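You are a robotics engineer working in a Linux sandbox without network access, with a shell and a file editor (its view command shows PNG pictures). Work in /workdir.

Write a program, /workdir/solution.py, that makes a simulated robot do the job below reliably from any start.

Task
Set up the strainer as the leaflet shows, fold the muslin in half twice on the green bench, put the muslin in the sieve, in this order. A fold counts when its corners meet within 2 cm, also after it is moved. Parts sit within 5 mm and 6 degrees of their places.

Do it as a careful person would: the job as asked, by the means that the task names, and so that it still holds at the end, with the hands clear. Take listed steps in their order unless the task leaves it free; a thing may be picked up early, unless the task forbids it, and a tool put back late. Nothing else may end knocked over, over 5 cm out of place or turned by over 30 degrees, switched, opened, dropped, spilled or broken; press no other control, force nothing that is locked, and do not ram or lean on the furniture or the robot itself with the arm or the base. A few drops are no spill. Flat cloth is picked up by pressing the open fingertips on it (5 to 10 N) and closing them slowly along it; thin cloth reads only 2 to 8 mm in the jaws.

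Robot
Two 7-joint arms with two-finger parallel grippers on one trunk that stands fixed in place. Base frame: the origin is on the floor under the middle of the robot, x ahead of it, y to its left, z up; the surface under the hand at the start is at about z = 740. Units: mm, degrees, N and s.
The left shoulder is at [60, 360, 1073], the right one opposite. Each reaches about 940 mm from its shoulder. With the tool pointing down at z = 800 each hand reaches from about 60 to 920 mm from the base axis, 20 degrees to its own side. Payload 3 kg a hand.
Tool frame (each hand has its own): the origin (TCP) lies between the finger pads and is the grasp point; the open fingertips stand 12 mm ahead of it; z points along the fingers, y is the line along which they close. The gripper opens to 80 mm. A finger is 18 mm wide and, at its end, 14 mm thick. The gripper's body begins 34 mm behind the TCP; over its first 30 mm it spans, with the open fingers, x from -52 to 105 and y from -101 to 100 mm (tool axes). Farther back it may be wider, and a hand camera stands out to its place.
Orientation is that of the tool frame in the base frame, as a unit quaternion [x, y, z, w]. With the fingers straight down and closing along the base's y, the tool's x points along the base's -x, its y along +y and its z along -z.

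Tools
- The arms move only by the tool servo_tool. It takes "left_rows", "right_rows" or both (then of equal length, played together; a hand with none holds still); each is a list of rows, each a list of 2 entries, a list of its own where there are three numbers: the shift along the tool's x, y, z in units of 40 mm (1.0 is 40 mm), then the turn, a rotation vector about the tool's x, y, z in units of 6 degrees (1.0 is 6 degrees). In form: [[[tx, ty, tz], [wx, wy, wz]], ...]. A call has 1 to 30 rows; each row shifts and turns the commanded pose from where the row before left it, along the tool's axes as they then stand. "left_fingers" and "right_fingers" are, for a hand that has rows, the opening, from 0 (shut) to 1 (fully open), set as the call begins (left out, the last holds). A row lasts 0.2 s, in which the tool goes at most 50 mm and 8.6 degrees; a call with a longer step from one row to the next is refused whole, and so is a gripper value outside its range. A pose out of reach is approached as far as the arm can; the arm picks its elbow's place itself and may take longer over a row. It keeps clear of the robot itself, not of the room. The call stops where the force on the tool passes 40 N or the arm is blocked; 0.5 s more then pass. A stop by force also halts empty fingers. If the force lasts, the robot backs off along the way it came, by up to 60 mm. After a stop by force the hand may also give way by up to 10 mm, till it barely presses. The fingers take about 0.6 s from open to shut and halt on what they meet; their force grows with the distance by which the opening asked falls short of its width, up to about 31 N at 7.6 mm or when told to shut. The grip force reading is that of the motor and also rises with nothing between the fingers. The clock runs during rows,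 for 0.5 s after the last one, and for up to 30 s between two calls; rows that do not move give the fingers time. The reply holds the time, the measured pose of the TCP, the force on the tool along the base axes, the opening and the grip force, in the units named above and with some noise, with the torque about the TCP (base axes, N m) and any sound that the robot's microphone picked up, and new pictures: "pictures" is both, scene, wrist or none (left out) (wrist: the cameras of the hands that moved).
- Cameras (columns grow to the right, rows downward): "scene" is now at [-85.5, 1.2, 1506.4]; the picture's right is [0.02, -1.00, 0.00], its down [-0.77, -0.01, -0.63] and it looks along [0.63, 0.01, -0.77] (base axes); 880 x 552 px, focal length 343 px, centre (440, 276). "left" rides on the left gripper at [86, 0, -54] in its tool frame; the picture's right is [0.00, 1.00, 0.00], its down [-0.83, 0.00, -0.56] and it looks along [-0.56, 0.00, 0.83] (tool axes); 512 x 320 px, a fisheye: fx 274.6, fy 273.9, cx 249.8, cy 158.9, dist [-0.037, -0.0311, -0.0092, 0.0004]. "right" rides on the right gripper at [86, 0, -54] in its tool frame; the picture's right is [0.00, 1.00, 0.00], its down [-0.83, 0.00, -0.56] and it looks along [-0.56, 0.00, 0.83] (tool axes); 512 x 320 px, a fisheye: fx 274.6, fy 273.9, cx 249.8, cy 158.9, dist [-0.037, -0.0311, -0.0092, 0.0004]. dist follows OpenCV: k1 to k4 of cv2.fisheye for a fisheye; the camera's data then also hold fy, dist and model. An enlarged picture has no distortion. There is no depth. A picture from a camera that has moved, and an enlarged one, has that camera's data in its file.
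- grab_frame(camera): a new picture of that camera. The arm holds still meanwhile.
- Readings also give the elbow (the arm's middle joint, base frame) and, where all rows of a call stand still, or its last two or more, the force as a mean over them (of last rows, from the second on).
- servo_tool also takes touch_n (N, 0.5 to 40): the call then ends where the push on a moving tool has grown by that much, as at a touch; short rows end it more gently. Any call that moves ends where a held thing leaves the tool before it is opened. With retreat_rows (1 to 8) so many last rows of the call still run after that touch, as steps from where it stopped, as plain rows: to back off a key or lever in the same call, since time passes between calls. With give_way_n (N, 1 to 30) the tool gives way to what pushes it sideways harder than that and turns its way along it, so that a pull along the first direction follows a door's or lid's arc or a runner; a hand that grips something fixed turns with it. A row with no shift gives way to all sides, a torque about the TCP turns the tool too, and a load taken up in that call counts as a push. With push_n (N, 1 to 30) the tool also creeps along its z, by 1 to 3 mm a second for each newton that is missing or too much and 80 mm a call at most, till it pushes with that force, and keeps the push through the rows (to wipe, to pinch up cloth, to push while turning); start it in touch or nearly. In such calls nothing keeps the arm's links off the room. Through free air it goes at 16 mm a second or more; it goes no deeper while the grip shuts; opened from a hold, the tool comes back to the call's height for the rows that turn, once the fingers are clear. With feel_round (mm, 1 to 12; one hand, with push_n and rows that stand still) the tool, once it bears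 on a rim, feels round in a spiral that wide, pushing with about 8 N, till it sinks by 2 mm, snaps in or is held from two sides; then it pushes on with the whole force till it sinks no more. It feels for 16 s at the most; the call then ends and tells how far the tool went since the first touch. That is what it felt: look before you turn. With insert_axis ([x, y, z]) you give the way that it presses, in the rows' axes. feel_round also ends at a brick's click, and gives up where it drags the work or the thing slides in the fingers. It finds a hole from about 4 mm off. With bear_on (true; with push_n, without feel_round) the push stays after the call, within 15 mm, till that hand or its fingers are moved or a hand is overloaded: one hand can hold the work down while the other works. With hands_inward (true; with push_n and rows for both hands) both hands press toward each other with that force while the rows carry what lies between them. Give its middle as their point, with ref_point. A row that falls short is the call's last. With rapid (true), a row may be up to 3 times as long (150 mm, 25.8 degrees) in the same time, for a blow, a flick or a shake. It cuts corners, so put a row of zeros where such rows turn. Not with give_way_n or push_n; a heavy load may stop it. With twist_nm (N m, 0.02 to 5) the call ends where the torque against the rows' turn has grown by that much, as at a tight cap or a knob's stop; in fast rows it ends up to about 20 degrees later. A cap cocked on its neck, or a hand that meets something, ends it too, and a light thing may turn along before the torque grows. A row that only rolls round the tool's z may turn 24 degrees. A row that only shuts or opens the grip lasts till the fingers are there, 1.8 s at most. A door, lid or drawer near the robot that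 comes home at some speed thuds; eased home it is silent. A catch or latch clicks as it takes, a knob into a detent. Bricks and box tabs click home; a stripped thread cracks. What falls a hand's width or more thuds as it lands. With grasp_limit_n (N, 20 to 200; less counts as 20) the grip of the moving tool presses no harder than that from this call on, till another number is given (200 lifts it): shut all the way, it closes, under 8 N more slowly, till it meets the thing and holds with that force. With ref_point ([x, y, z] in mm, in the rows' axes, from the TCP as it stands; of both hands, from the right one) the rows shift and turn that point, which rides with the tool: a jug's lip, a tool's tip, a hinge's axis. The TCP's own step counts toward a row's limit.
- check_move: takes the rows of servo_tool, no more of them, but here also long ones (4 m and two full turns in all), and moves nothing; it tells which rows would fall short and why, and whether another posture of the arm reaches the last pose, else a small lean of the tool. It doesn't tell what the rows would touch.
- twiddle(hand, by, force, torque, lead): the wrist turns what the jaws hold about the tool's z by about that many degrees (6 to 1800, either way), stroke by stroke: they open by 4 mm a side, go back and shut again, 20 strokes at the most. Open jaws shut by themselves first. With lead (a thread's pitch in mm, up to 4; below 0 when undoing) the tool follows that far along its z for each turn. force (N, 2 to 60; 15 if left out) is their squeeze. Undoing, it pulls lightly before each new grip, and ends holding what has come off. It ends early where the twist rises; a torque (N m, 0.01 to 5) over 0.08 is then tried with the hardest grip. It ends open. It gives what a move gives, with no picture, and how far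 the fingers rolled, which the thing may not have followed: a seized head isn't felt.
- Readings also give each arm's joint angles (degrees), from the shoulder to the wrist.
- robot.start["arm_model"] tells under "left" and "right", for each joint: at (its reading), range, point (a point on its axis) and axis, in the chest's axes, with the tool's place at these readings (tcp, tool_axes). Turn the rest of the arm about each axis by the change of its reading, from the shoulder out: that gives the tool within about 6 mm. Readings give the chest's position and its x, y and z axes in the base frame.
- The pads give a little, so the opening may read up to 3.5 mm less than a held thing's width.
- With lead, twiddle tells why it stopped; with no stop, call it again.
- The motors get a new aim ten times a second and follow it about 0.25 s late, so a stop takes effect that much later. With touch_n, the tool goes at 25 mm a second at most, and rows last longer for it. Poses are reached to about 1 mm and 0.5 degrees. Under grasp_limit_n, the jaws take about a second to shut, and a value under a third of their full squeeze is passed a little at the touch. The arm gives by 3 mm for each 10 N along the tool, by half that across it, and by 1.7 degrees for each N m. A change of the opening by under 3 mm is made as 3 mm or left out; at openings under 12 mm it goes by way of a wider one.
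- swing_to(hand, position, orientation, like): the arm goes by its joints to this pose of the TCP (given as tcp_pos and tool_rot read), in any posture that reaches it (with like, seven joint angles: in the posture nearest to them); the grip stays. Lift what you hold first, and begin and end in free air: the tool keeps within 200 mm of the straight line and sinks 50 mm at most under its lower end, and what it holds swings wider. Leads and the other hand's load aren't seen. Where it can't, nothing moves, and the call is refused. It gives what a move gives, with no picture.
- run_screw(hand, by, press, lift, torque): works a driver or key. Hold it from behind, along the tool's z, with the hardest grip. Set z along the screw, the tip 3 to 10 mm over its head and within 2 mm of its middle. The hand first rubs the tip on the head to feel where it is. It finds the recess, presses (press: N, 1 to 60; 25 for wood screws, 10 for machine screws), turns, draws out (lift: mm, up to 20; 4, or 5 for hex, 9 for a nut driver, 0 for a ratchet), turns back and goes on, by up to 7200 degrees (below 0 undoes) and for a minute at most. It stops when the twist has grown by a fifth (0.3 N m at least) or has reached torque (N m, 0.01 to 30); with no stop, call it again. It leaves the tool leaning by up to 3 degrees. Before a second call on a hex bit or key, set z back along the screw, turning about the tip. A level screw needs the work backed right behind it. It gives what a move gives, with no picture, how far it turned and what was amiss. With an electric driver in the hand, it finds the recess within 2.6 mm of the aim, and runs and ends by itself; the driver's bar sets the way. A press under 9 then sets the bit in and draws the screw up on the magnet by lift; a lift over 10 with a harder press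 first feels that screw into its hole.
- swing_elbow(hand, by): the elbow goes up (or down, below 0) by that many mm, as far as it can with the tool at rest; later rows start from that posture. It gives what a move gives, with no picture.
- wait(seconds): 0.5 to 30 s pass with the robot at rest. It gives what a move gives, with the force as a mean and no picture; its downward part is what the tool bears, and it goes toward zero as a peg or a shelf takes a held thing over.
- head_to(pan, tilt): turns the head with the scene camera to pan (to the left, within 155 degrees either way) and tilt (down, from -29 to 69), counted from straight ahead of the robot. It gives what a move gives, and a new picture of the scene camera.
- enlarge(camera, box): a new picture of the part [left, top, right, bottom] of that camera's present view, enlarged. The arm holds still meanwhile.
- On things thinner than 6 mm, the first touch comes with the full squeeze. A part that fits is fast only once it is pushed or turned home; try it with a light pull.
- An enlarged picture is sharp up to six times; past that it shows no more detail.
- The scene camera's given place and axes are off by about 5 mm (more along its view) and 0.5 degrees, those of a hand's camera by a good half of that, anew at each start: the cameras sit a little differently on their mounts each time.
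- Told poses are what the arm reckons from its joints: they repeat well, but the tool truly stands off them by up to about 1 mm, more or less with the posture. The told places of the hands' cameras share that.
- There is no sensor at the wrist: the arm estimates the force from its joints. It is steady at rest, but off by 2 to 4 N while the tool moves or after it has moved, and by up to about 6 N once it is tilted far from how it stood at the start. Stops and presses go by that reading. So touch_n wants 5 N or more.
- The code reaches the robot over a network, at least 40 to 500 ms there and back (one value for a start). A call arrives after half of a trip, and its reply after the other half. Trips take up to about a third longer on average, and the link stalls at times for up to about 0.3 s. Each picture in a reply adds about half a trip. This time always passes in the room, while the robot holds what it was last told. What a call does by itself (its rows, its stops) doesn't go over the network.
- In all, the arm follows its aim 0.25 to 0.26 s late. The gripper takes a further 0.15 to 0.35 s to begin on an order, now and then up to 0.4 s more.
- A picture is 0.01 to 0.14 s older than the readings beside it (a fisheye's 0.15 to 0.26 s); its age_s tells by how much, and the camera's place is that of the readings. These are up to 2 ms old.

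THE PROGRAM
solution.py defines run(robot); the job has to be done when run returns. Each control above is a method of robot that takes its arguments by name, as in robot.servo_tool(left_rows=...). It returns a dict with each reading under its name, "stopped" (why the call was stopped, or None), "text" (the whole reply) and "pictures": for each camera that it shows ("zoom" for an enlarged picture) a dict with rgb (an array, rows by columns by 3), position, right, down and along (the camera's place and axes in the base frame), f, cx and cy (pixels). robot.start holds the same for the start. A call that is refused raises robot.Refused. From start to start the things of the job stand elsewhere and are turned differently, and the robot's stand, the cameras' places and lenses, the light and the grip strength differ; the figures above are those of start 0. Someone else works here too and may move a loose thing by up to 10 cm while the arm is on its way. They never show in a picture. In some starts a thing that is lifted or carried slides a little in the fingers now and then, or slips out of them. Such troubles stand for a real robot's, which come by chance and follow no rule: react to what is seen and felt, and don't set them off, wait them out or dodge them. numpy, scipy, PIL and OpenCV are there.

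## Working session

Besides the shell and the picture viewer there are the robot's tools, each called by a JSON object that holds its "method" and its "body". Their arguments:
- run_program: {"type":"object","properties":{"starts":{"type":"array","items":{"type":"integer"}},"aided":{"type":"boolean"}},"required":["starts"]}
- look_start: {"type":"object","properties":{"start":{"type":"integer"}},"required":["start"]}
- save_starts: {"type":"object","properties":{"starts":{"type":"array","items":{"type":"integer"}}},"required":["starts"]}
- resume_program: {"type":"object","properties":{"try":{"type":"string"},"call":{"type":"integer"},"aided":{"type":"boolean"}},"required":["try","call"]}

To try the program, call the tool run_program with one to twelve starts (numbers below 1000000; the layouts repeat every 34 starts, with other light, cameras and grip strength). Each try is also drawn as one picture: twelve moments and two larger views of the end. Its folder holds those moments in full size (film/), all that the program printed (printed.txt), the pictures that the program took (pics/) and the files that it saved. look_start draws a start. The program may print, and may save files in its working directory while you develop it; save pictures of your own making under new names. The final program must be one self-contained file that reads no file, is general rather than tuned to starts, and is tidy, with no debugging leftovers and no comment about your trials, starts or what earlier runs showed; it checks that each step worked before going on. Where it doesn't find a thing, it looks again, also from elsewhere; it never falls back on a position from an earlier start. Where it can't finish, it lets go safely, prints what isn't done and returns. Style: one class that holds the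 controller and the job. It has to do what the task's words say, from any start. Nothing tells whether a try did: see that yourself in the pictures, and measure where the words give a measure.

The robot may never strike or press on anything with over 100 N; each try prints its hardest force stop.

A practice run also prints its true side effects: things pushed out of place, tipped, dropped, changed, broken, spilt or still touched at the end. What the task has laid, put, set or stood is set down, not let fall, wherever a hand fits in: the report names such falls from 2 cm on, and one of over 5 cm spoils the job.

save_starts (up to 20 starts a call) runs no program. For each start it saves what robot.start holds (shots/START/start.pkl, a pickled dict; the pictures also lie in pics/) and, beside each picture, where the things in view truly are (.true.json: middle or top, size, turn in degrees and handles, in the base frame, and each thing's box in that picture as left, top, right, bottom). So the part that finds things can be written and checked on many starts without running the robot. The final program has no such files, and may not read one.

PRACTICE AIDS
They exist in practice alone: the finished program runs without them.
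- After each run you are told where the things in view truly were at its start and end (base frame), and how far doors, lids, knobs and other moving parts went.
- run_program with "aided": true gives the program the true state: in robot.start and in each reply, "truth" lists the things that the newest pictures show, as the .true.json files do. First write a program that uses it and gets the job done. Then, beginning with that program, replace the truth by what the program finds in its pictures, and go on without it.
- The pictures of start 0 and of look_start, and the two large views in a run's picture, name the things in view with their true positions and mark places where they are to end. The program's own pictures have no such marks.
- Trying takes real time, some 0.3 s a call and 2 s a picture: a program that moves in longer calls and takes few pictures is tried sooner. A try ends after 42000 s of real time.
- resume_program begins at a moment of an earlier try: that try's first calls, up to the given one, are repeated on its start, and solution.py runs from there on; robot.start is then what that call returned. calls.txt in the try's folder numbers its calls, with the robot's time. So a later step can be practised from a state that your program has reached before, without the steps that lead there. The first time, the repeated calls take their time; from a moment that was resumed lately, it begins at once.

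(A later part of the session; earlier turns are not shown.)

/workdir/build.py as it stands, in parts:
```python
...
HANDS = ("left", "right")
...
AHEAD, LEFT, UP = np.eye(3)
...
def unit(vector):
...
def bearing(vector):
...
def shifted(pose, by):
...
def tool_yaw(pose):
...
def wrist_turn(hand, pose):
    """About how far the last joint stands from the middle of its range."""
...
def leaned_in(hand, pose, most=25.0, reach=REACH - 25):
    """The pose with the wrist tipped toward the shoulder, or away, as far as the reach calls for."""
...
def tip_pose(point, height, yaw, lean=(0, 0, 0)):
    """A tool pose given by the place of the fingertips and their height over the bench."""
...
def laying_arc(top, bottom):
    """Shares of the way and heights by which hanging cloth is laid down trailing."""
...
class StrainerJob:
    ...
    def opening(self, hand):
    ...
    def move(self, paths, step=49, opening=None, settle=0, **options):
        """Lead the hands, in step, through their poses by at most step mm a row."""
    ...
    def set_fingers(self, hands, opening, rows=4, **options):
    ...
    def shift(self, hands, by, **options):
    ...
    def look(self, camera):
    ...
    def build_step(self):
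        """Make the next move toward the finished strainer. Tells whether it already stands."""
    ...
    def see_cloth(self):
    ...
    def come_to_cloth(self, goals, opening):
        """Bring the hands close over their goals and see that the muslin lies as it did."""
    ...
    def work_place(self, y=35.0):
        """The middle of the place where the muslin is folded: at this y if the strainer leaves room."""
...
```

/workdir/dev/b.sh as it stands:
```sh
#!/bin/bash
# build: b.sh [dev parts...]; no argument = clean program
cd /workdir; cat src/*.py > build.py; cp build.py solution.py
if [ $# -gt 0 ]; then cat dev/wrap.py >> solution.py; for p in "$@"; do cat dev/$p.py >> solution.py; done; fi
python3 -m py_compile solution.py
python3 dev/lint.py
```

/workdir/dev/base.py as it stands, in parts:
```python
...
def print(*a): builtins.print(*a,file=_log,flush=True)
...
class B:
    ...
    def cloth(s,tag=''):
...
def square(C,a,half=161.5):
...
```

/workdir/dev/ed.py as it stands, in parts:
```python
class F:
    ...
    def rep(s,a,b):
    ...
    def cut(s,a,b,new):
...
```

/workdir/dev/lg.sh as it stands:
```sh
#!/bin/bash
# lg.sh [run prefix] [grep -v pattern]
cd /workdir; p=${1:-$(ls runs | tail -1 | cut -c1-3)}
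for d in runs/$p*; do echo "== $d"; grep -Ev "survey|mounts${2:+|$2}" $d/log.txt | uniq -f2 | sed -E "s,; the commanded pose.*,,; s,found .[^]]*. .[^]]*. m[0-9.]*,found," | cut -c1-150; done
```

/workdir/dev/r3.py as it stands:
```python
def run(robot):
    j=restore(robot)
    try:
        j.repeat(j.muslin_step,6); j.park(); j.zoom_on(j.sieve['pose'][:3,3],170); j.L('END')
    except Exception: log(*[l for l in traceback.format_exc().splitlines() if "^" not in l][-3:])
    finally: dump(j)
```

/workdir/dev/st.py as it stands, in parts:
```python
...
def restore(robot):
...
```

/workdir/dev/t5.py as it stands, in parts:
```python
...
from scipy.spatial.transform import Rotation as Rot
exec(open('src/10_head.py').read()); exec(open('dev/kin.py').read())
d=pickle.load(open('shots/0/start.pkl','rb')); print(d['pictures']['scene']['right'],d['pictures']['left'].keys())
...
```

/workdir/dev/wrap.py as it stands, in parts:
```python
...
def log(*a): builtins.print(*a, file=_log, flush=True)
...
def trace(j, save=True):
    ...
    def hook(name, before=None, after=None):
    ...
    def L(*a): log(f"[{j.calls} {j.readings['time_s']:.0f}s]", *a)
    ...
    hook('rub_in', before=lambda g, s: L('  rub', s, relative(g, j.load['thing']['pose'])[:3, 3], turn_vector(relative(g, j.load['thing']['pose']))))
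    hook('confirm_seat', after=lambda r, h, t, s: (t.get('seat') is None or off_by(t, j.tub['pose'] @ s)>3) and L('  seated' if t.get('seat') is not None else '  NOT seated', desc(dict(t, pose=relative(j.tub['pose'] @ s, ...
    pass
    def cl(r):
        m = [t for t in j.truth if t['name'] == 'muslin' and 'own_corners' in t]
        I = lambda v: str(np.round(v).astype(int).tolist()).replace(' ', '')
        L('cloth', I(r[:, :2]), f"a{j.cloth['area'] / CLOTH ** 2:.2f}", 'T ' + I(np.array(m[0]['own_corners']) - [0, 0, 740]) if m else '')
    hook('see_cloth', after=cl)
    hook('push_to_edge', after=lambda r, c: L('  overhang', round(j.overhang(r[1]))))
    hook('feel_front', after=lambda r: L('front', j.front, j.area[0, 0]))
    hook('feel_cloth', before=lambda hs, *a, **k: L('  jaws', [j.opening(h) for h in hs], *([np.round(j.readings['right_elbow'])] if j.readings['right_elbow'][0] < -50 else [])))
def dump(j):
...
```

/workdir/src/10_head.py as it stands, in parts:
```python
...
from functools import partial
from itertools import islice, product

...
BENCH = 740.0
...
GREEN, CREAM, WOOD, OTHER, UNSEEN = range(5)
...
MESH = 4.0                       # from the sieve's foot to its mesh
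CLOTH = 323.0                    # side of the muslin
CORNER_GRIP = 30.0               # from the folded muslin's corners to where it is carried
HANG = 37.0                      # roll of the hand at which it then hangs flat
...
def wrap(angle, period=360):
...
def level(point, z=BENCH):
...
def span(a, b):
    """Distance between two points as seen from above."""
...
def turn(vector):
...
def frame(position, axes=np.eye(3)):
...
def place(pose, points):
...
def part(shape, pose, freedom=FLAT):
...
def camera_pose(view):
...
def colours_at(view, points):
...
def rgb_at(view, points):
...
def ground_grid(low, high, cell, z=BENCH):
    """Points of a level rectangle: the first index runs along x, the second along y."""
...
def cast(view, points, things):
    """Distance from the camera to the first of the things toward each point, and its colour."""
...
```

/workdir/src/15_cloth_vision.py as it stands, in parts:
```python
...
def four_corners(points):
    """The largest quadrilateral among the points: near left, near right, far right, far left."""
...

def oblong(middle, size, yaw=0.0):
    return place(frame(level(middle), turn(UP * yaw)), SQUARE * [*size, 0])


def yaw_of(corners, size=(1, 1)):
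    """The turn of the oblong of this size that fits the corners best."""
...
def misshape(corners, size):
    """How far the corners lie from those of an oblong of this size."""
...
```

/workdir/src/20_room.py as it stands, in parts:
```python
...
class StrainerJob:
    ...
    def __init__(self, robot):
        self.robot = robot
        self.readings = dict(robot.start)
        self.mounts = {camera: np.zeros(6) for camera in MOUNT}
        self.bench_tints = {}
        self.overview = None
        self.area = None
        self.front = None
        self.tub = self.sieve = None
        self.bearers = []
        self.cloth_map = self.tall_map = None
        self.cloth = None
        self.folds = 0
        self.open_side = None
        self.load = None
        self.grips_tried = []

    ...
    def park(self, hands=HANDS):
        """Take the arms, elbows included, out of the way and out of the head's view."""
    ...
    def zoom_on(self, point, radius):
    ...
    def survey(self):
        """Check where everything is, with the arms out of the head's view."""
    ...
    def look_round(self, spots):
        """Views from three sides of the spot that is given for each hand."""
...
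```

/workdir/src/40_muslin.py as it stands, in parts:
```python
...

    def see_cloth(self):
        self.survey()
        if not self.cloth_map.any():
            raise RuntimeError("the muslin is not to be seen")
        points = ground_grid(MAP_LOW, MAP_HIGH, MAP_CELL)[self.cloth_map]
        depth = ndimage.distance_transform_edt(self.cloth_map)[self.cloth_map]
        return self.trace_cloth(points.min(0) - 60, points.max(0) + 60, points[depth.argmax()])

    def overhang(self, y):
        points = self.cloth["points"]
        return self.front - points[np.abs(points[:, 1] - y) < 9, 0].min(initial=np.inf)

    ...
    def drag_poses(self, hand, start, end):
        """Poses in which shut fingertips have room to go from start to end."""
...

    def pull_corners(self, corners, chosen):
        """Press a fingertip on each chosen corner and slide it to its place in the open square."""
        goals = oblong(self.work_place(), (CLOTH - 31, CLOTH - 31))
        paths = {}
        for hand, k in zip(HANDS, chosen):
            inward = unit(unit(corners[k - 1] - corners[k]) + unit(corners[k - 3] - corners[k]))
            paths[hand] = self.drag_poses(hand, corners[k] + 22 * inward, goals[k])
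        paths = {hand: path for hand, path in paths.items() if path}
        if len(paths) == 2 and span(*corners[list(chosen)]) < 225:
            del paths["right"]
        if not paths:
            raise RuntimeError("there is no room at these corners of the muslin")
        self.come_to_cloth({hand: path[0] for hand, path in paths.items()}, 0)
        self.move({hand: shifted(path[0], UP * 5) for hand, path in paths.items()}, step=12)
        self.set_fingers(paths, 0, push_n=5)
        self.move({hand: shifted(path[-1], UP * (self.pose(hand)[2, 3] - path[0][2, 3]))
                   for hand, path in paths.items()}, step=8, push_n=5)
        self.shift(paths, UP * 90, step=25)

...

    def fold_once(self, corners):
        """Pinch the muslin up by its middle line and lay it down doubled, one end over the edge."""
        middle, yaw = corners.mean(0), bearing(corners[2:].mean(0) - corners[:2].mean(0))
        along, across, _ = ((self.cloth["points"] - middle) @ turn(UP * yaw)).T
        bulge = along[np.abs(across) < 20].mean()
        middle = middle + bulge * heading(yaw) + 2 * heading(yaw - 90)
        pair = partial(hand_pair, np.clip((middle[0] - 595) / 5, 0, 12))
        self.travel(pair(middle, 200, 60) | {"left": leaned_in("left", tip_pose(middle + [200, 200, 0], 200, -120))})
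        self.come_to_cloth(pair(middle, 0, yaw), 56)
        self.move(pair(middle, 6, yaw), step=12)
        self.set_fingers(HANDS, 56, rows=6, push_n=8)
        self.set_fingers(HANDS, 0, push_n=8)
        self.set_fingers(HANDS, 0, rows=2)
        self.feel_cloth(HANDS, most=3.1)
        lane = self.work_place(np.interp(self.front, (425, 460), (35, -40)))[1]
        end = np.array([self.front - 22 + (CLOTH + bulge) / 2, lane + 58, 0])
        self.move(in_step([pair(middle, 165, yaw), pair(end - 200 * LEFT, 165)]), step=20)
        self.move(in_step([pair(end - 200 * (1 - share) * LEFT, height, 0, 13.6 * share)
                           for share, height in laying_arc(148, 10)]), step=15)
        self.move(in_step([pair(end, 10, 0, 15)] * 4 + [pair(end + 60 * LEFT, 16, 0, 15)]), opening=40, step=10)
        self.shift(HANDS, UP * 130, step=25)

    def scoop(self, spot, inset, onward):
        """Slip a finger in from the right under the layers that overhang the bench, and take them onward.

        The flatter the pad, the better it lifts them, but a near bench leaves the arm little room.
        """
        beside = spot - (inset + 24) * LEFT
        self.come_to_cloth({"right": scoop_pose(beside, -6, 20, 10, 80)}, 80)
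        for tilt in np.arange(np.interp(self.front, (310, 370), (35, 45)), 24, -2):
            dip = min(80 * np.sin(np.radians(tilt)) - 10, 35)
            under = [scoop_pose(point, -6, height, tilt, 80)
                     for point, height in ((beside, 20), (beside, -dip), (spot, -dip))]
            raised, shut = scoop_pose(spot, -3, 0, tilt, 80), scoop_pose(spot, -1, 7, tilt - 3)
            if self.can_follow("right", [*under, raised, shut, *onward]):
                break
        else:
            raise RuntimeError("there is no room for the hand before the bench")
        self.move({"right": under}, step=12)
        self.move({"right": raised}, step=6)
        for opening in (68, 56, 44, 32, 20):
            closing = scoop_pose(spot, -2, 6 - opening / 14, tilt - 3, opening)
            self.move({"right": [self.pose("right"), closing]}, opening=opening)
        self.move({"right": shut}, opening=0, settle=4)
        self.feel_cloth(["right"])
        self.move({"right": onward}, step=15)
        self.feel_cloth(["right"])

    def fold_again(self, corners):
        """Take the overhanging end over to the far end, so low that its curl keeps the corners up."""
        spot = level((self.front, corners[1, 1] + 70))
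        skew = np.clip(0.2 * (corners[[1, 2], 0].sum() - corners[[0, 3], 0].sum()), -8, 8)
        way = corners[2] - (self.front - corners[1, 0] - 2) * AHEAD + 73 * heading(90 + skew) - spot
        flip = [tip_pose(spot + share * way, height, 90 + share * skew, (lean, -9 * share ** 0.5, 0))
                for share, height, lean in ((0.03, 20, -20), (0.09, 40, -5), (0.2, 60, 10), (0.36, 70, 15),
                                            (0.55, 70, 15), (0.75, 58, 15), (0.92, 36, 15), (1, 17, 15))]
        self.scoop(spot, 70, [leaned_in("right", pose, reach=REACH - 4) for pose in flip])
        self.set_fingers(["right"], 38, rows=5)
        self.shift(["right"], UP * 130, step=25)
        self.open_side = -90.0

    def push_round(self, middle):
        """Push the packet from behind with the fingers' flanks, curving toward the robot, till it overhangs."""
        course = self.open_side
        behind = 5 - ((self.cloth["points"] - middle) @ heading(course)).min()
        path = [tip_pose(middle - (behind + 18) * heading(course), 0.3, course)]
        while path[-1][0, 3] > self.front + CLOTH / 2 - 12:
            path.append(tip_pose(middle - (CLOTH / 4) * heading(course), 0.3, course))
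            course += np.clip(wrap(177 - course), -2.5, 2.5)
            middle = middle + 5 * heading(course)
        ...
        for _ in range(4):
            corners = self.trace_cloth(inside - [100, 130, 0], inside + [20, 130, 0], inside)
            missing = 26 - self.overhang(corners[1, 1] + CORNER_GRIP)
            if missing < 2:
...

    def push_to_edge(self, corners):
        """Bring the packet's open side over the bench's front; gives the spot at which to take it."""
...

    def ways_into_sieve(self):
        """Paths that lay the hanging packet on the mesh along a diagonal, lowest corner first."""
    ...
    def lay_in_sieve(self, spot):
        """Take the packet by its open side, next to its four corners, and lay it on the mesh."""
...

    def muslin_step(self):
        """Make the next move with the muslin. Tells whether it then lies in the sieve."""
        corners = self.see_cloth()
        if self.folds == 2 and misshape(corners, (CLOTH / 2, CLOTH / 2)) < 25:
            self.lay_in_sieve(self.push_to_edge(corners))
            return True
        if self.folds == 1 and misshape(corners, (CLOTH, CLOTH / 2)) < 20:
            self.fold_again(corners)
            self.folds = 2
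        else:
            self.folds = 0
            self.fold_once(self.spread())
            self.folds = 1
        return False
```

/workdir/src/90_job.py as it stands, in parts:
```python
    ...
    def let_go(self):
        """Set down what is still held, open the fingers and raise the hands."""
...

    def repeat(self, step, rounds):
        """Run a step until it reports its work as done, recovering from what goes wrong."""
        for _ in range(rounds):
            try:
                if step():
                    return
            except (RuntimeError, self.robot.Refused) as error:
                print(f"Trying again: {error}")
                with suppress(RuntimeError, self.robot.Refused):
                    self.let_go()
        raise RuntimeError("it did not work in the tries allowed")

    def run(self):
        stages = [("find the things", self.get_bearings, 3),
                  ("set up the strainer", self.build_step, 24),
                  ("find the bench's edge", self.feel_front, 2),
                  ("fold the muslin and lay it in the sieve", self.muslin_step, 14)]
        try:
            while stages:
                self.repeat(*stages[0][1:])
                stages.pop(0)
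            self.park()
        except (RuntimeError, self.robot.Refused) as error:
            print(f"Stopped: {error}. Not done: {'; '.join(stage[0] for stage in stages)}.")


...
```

View /workdir/view/a.png

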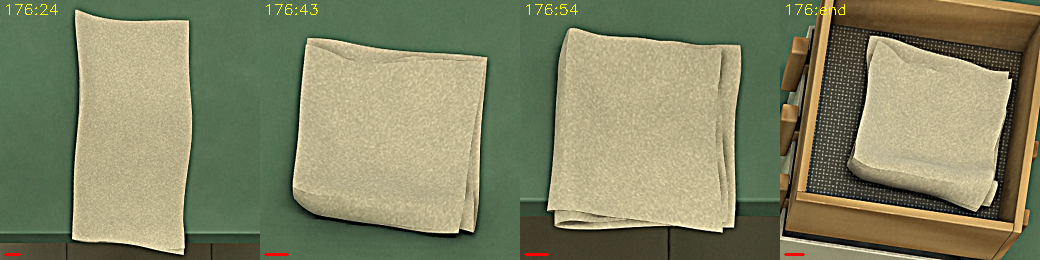

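```bash
cd /workdir && grep -n "" runs/079_start176/calls.txt | sed -n '1,2p;219,221p' | cut -c1-100; cat > dev/r6.py <<'EOF'
def tc(j,tag,cam='scene'):
    j.look(cam); m=[t for t in j.truth if t['name']=='muslin' and 'own_corners' in t]
    j.L(tag, [j.opening(h) for h in HANDS], str((np.round(m[0]['own_corners'])-[0,0,740]).astype(int).tolist()).replace(' ','') if m else '')
def pinch(self, goals, opening=40, push=6):
    self.come_to_cloth(goals, opening)
    self.move({hand: shifted(goal, UP*9) for hand,goal in goals.items()}, step=12)
    self.set_fingers(goals, opening, rows=6, push_n=push)
    self.set_fingers(goals, 0, push_n=push)
    self.set_fingers(goals, 0, rows=2)
def hang(j,corner,inward):
    spot=corner+48*inward
    pose=min((tip_pose(spot,0,bearing(inward)+s) for s in (90,-90)),key=lambda p:abs(wrist_turn('right',p)))
    pinch(j,{'right':pose}); j.L('pinched',j.opening('right'))
    w=j.work_place(); yaw=90 if tool_yaw(pose)>0 else -90
    j.move({'right':[shifted(pose,UP*200),tip_pose(w-LEFT*100,450,yaw),tip_pose(w-LEFT*180,430,yaw)]},step=25,settle=5); tc(j,'hang')
    j.move({'right':[leaned_in('right',tip_pose(w+LEFT*(430*s-180),h,yaw,LEFT*25*s)) for s,h in laying_arc(410,15)]},step=20)
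    j.set_fingers(['right'],50); j.shift(['right'],[0,40,130],step=25)
def run(robot):
    j=restore(robot)
    try:
        c=j.see_cloth(); k=2
        for i in range(3):
            hang(j,c[k],unit(unit(c[k-1]-c[k])+unit(c[k-3]-c[k])))
            c=j.see_cloth(); k=c[:,1].argmin()
    except Exception: log(*[l for l in traceback.format_exc().splitlines() if "^" not in l][-3:])
    finally: dump(j)
EOF
dev/b.sh st r6
```

```text
1:1 3.4 s servo_tool
2:2 3.6 s grab_frame
219:219 395.9 s enlarge
220:220 396.7 s enlarge
221:221 402.3 s servo_tool
```

{"method": "resume_program", "body": {"try": "076_start176", "call": 213, "aided": true}}

```text
start 176: the program ran to its end; ended at 469 s after 33 calls; force stops 0; side effects: none; picture: runs/080_start176/film.png
truly, at the start (base frame, mm): straining tub middle [636.0, -352.0, 777.0], turned 82.0 degrees; wooden bearer middle [385.0, 365.0, 759.0], turned 94.0 degrees; wooden bearer middle [385.0, -21.0, 759.0], turned -96.0 degrees; wooden bearer middle [432.0, -399.0, 759.0], turned 93.0 degrees; sieve middle [568.0, 367.0, 758.0], turned -92.0 degrees; muslin middle [550.0, 25.0, 740.0], its own corners [[362.0, 165.0, 741.0], [409.0, -151.0, 741.0], [729.0, -111.0, 741.0], [678.0, 208.0, 741.0]], 100% lying open; green bench top [670.0, 0.0, 740.0], turned -90.0 degrees; sieve top [568.0, 367.0, 744.0], turned -92.0 degrees
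truly, at the end (base frame, mm): straining tub middle [636.0, -352.0, 777.0], turned 82.0 degrees; wooden bearer middle [709.0, -364.0, 814.0], turned 82.0 degrees; wooden bearer middle [562.0, -342.0, 814.0], turned -98.0 degrees; wooden bearer middle [636.0, -352.0, 814.0], turned 82.0 degrees; sieve middle [635.0, -354.0, 841.0], turned 172.0 degrees; muslin middle [550.0, 51.0, 745.0], its own corners [[601.0, -23.0, 744.0], [600.0, -22.0, 743.0], [619.0, -28.0, 742.0], [612.0, -25.0, 741.0]], 28% lying open; green bench top [670.0, 0.0, 740.0], turned -90.0 degrees; sieve top [635.0, -354.0, 827.0], turned 82.0 degrees
```

```bash
cd /workdir && dev/lg.sh; python3 dev/tops.py "" 5 5
```

```text
== runs/080_start176
[4 387s] cloth [[496,139],[468,-20],[620,-35],[641,122]] a0.25 T [[611,-33,4],[609,-31,3],[625,-33,2],[618,-30,1]]
[11 407s] pinched 1.6
[13 413s] hang [40.0, 0.0] [[601,-23,4],[600,-22,3],[619,-28,2],[612,-25,1]]
[17 425s] EXTRA right hand out of reach, approached as far as the arm can row 5 (row 5: the arm is stretched; short by 11.0 mm and 0.0 degrees)
[20 434s] cloth [[496,137],[468,-22],[614,-30],[642,120]] a0.24 T [[601,-23,4],[600,-22,3],[619,-28,2],[612,-25,1]]
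[27 449s] pinched 0.0
[29 455s] hang [40.0, 0.0] [[601,-23,4],[600,-22,3],[619,-28,2],[612,-25,1]]
[33 467s] EXTRA right hand out of reach, approached as far as the arm can row 5 (row 5: the arm is stretched; short by 19.0 mm and 0.0 degrees)
  File "solution.py", line 697, in move     raise RuntimeError("an arm fell short of its goal") RuntimeError: an arm fell short of its goal
```

View /workdir/view/a.png

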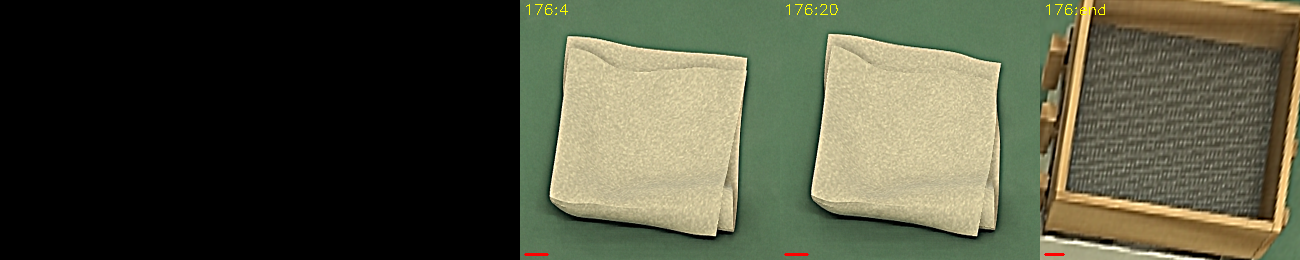

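```bash
cd /workdir && sed -i 's/opening=40, push=6/opening=72, push=8/; s/corner+48\*inward/corner+66*inward/; s/(430\*s-180)/(400*s-190)/; s/LEFT\*25\*s/LEFT*15*s/' dev/r6.py && dev/b.sh st r6
```

```text
(no output)
```

{"method": "resume_program", "body": {"try": "076_start176", "call": 213, "aided": true}}

```text
start 176: the program ran to its end; ended at 528 s after 53 calls; force stops 0; side effects: none; picture: runs/081_start176/film.png
truly, at the start (base frame, mm): straining tub middle [636.0, -352.0, 777.0], turned 82.0 degrees; wooden bearer middle [385.0, 365.0, 759.0], turned 94.0 degrees; wooden bearer middle [385.0, -21.0, 759.0], turned -96.0 degrees; wooden bearer middle [432.0, -399.0, 759.0], turned 93.0 degrees; sieve middle [568.0, 367.0, 758.0], turned -92.0 degrees; muslin middle [550.0, 25.0, 740.0], its own corners [[362.0, 165.0, 741.0], [409.0, -151.0, 741.0], [729.0, -111.0, 741.0], [678.0, 208.0, 741.0]], 100% lying open; green bench top [670.0, 0.0, 740.0], turned -90.0 degrees; sieve top [568.0, 367.0, 744.0], turned -92.0 degrees
truly, at the end (base frame, mm): straining tub middle [636.0, -352.0, 777.0], turned 82.0 degrees; wooden bearer middle [709.0, -364.0, 814.0], turned 82.0 degrees; wooden bearer middle [562.0, -342.0, 814.0], turned -98.0 degrees; wooden bearer middle [636.0, -352.0, 814.0], turned 82.0 degrees; sieve middle [635.0, -354.0, 841.0], turned 172.0 degrees; muslin middle [458.0, 243.0, 755.0], its own corners [[568.0, 286.0, 745.0], [459.0, 293.0, 741.0], [507.0, 111.0, 743.0], [497.0, 183.0, 773.0]], 25% lying open; green bench top [670.0, 0.0, 740.0], turned -90.0 degrees; sieve top [635.0, -354.0, 827.0], turned 82.0 degrees
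```

```bash
cd /workdir && dev/lg.sh; python3 dev/tops.py "" 5 5
```

```text
== runs/081_start176
[4 387s] cloth [[496,139],[468,-20],[620,-35],[641,122]] a0.25 T [[611,-33,4],[609,-31,3],[625,-33,2],[618,-30,1]]
[11 407s] pinched 2.9
[13 414s] hang [40.0, 2.9] [[497,-139,411],[500,-138,399],[555,-156,176],[552,-183,206]]
[20 433s] cloth [[437,299],[404,92],[538,132],[532,270]] a0.22 T [[534,271,1],[519,258,1],[532,140,1],[524,129,21]]
[27 451s] pinched 2.9
[29 458s] hang [40.0, 2.9] [[531,-156,271],[502,-105,270],[472,-127,294],[468,-183,387]]
[36 478s] cloth [[417,305],[406,216],[564,190],[566,352]] a0.21 T [[552,183,9],[515,300,1],[405,210,1],[453,229,1]]
[43 499s] pinched 2.3
[46 507s] hang [40.0, 2.3] [[537,-122,384],[493,-46,255],[503,-116,136],[509,-163,294]]
[53 527s] cloth [[457,360],[388,158],[504,113],[570,288]] a0.22 T [[568,286,5],[459,293,1],[507,111,3],[497,183,33]]
```

View /workdir/view/a.png

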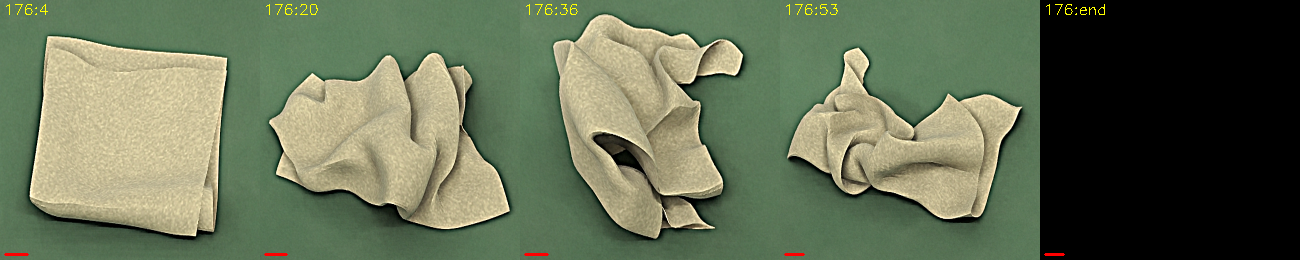

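```bash
cd /workdir && cp -r src dev/src_bak2 && cat > /tmp/e.py <<'EOF'
exec(open('/workdir/dev/ed.py').read())
F('src/10_head.py').rep('''CORNER_GRIP =''','''OPEN, STRIP, PACKET = (CLOTH, CLOTH), (CLOTH, CLOTH / 2), (CLOTH / 2, CLOTH / 2)
OVERHANG = 22.0                  # by which it is laid over the bench's edge to be gripped
CORNER_GRIP =''').rep('import islice, product','import chain, cycle, islice, product')
F('src/15_cloth_vision.py').rep('''def oblong(''','''def sticking_out(points, corners):
    """How far the points reach beyond the quadrilateral."""
    outward = np.cross(unit(np.roll(corners, -1, 0) - corners), UP)
    return ((points[:, None] - corners) * outward).sum(2).max()


def oblong(''')
F('src/20_room.py').rep('''        self.folds = 0
        self.open_side = None
''','''        self.pulls = chain([(0, 1)], cycle([(3, 1), (0, 2)]))
        self.open_side = -90.0
''').rep('''        self.readings = dict(robot.start)
''','''        self.mishaps = (RuntimeError, ValueError, IndexError, robot.Refused)
        self.readings = dict(robot.start)
''')
F('src/40_muslin.py').rep('''    def see_cloth(self):
        self.survey()
''','''    def see_cloth(self):
''').rep('''    def overhang(self, y):''','''    def folded_to(self, corners, size):
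        """Whether the muslin has this size, with no layer standing out by 2 cm."""
        return misshape(corners, size) < 25 and sticking_out(self.cloth["points"], corners) < 20

    def overhang(self, y):''').cut('    def pull_corners(','    def fold_once','''    def drag(self, starts, ends):
        """Press a fingertip of each hand on the muslin and slide it along; one alone where they would meet."""
        paths = {hand: self.drag_poses(hand, start, end) for hand, start, end in zip(HANDS, starts, ends)}
        paths = dict(islice(((hand, path) for hand, path in paths.items() if path), 1 + (span(*starts) > 225)))
        if not paths:
            raise RuntimeError("there is no room for a hand at the muslin")
        self.come_to_cloth({hand: path[0] for hand, path in paths.items()}, 0)
        self.move({hand: shifted(path[0], UP * 5) for hand, path in paths.items()}, step=12)
        self.set_fingers(paths, 0, push_n=5)
        self.move({hand: shifted(path[-1], UP * (self.pose(hand)[2, 3] - path[0][2, 3]))
                   for hand, path in paths.items()}, step=8, push_n=5)
        self.shift(paths, UP * 90, step=25)

    def spread(self, corners):
        """Draw the next two corners to their places in the open square."""
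        inward = unit(unit(np.roll(corners, 1, 0) - corners) + unit(np.roll(corners, -1, 0) - corners))
        chosen = list(next(self.pulls))
        self.drag((corners + 22 * inward)[chosen], oblong(self.work_place(), np.subtract(OPEN, 31))[chosen])

''').rep('self.front - 22 + ','self.front - OVERHANG + ').rep('''    def scoop(''','''    def slide_strip(self, corners):
        """Bring the doubled muslin's end back over the edge by its crease, where the layers cannot part."""
        along = unit(corners[2:].sum(0) - corners[:2].sum(0))
        marks = [(300, -11, 0), (30, -11, 0)]
        goal = level((self.front - OVERHANG + (corners[0] - corners[1]) @ along, self.work_place()[1] + 78))
        self.drag(place(frame(corners[0], turn(UP * bearing(along))), marks), goal + marks)

    def scoop(''').rep('''        self.open_side = -90.0
''','').cut('    def push_to_edge(','    def ways_into_sieve','').rep('missing = 26 - ','missing = OVERHANG + 4 - '
).cut('    def muslin_step(',None,'''    def muslin_step(self):
        """Make the move that the look of the muslin calls for. Tells whether that laid it in the sieve."""
        if not self.build_step():
            return False
        corners = self.see_cloth()
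        middle, yaw = corners.mean(0), yaw_of(corners)
        if self.folded_to(corners, PACKET):
            self.open_side += wrap(yaw - self.open_side, 90)
            spot = level((self.front, corners[1, 1] + CORNER_GRIP))
            if abs(wrap(180 - self.open_side)) < 20 and self.overhang(spot[1]) > OVERHANG - 3:
                self.lay_in_sieve(spot)
                return True
            self.push_round(middle)
        elif self.folded_to(corners, STRIP):
            if abs(yaw) < 12 and -6 < self.front - OVERHANG - corners[1, 0] < 14:
                self.fold_again(corners)
            else:
                self.slide_strip(corners)
        elif misshape(corners, OPEN) < 9 and abs(yaw) < 8 and span(middle, self.work_place()) < 20:
            self.fold_once(corners)
        else:
            self.spread(corners)
        return False

    def inspect(self):
        """See from all round that the muslin lies folded on the mesh, and that the strainer still stands."""
        grid = place(self.sieve["pose"], ground_grid((-107, -107), (107, 107), 1.5, MESH + 3))
        points = grid.reshape(-1, 3)
        votes = np.zeros(len(points))
        for view in self.look_round({"right": place(self.sieve["pose"], UP * 20)}):
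            depth = cast(view, points, [self.sieve] + view["hand"])[0]
            in_sight = depth > np.linalg.norm(points - camera_pose(view)[:3, 3], axis=1)
            in_sight &= colours_at(view, points) != UNSEEN
            light = ndimage.minimum_filter(rgb_at(view, grid)[..., 0], 3).ravel()
            votes += in_sight * np.sign(light - 0.7 * np.percentile(light[in_sight], 75))
        packet = grid[ndimage.binary_opening(votes.reshape(grid.shape[:2]) > 0, np.ones((3, 3)), iterations=3)]
        if len(packet) < 100 or misshape(four_corners(packet * [1, 1, 0] + UP * BENCH), PACKET) > 30:
            raise RuntimeError("the muslin does not lie neatly in the sieve")
        return self.build_step()
''')
F('src/90_job.py').cut('    def repeat(','\n\ndef run(robot)','''    def repeat(self, step, rounds):
        """Run a step, recovering from what goes wrong. Tells whether it came to report its work as done."""
        for _ in range(rounds):
            try:
                if step():
                    return True
            except self.mishaps as error:
                print(f"Setback: {error}")
                with suppress(*self.mishaps):
                    self.let_go()
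        return False

    def run(self):
        stages = [("find the things", self.get_bearings, 3),
                  ("set up the strainer", self.build_step, 30),
                  ("find the bench's edge", self.feel_front, 3),
                  ("fold the muslin twice and put it in the sieve", self.muslin_step, 30),
                  ("see the muslin lie folded in the sieve", self.inspect, 2)]
        while stages and self.repeat(*stages[0][1:]):
            stages.pop(0)
        for hand in HANDS:
            with suppress(*self.mishaps, AttributeError):
                self.park([hand])
        print("Not done: " + "; ".join(stage[0] for stage in stages) if stages else "The job is done.")
''')
F('dev/wrap.py').rep("    hook('push_to_edge', after=lambda r, c: L('  overhang', round(j.overhang(r[1]))))\n","    hook('lay_in_sieve', before=lambda r: L('  overhang', round(j.overhang(r[1]))))\n"
).rep('''f"a{j.cloth['area'] / CLOTH ** 2:.2f}"''','''f"a{j.cloth['area'] / CLOTH ** 2:.2f} m{min(misshape(r,s) for s in (OPEN,STRIP,PACKET)):.0f} s{sticking_out(j.cloth['points'],r):.0f}"''').rep("    pass\n","""    ms=misshape
    def ins(*a): globals()['misshape']=lambda c,s:(L('inspect',round(ms(c,s))),ms(c,s))[1]
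    hook('inspect',before=ins)
""")
F('dev/r3.py').rep('j.repeat(j.muslin_step,6); j.park()','j.repeat(j.muslin_step,20); j.repeat(j.inspect,1); j.park()')
open('/workdir/dev/r8.py','w').write('''def run(robot):
    j=restore(robot)
    try:
        j.survey(); c=j.see_cloth(); j.front+=70; j.slide_strip(c); j.front-=70
        j.repeat(j.muslin_step,8); j.repeat(j.inspect,1); j.park(); j.zoom_on(j.sieve['pose'][:3,3],170); j.L('END')
    except Exception: log(*[l for l in traceback.format_exc().splitlines() if "^" not in l][-3:])
    finally: dump(j)
''')
EOF
python3 /tmp/e.py && dev/b.sh st r8
```

```text
(no output)
```

{"method": "resume_program", "body": {"try": "076_start176", "call": 195, "aided": true}}

```text
start 176: the program ran to its end; ended at 530 s after 82 calls; force stops 0; side effects: none; picture: runs/082_start176/film.png
truly, at the start (base frame, mm): straining tub middle [636.0, -352.0, 777.0], turned 82.0 degrees; wooden bearer middle [385.0, 365.0, 759.0], turned 94.0 degrees; wooden bearer middle [385.0, -21.0, 759.0], turned -96.0 degrees; wooden bearer middle [432.0, -399.0, 759.0], turned 93.0 degrees; sieve middle [568.0, 367.0, 758.0], turned -92.0 degrees; muslin middle [550.0, 25.0, 740.0], its own corners [[362.0, 165.0, 741.0], [409.0, -151.0, 741.0], [729.0, -111.0, 741.0], [678.0, 208.0, 741.0]], 100% lying open; green bench top [670.0, 0.0, 740.0], turned -90.0 degrees; sieve top [568.0, 367.0, 744.0], turned -92.0 degrees
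truly, at the end (base frame, mm): straining tub middle [636.0, -352.0, 777.0], turned 82.0 degrees; wooden bearer middle [709.0, -364.0, 814.0], turned 82.0 degrees; wooden bearer middle [562.0, -342.0, 814.0], turned -98.0 degrees; wooden bearer middle [636.0, -352.0, 814.0], turned 82.0 degrees; sieve middle [635.0, -354.0, 841.0], turned 172.0 degrees; muslin middle [637.0, -372.0, 831.0], its own corners [[685.0, -463.0, 830.0], [690.0, -457.0, 830.0], [701.0, -462.0, 829.0], [697.0, -461.0, 828.0]], 28% lying open; green bench top [670.0, 0.0, 740.0], turned -90.0 degrees; sieve top [635.0, -354.0, 827.0], turned 82.0 degrees
```

```bash
cd /workdir && dev/lg.sh; python3 dev/tops.py "" 6 6
```

```text
== runs/082_start176
[3 346s] cloth [[304,134],[282,-21],[606,-28],[621,130]] a0.49 m12 s10 T [[284,-21,-8],[290,-24,0],[611,-28,2],[604,-25,1]]
[13 369s] cloth [[354,142],[327,-14],[640,-47],[666,114]] a0.49 m10 s11 T [[320,-10,1],[328,-14,1],[646,-46,2],[640,-42,1]]
[24 391s] cloth [[302,132],[282,-22],[606,-27],[608,134]] a0.49 m14 s11 T [[284,-23,-7],[291,-25,0],[611,-26,2],[605,-22,1]]
[36 415s]   jaws [2.1]
[43 437s] cloth [[479,137],[454,-20],[605,-31],[623,125]] a0.24 m11 s10 T [[602,-29,4],[600,-25,3],[610,-31,2],[604,-27,1]]
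[54 461s] cloth [[292,38],[282,-114],[440,-128],[460,26]] a0.26 m6 s9 T [[284,-107,-2],[290,-108,-1],[285,-118,-4],[289,-112,-4]]
[54 461s]   overhang 28
[66 486s]   jaws [5.2] [ -92. -107. 1213.]
[67 492s]   jaws [3.1]
[79 524s] inspect 7
[82 529s] END
```

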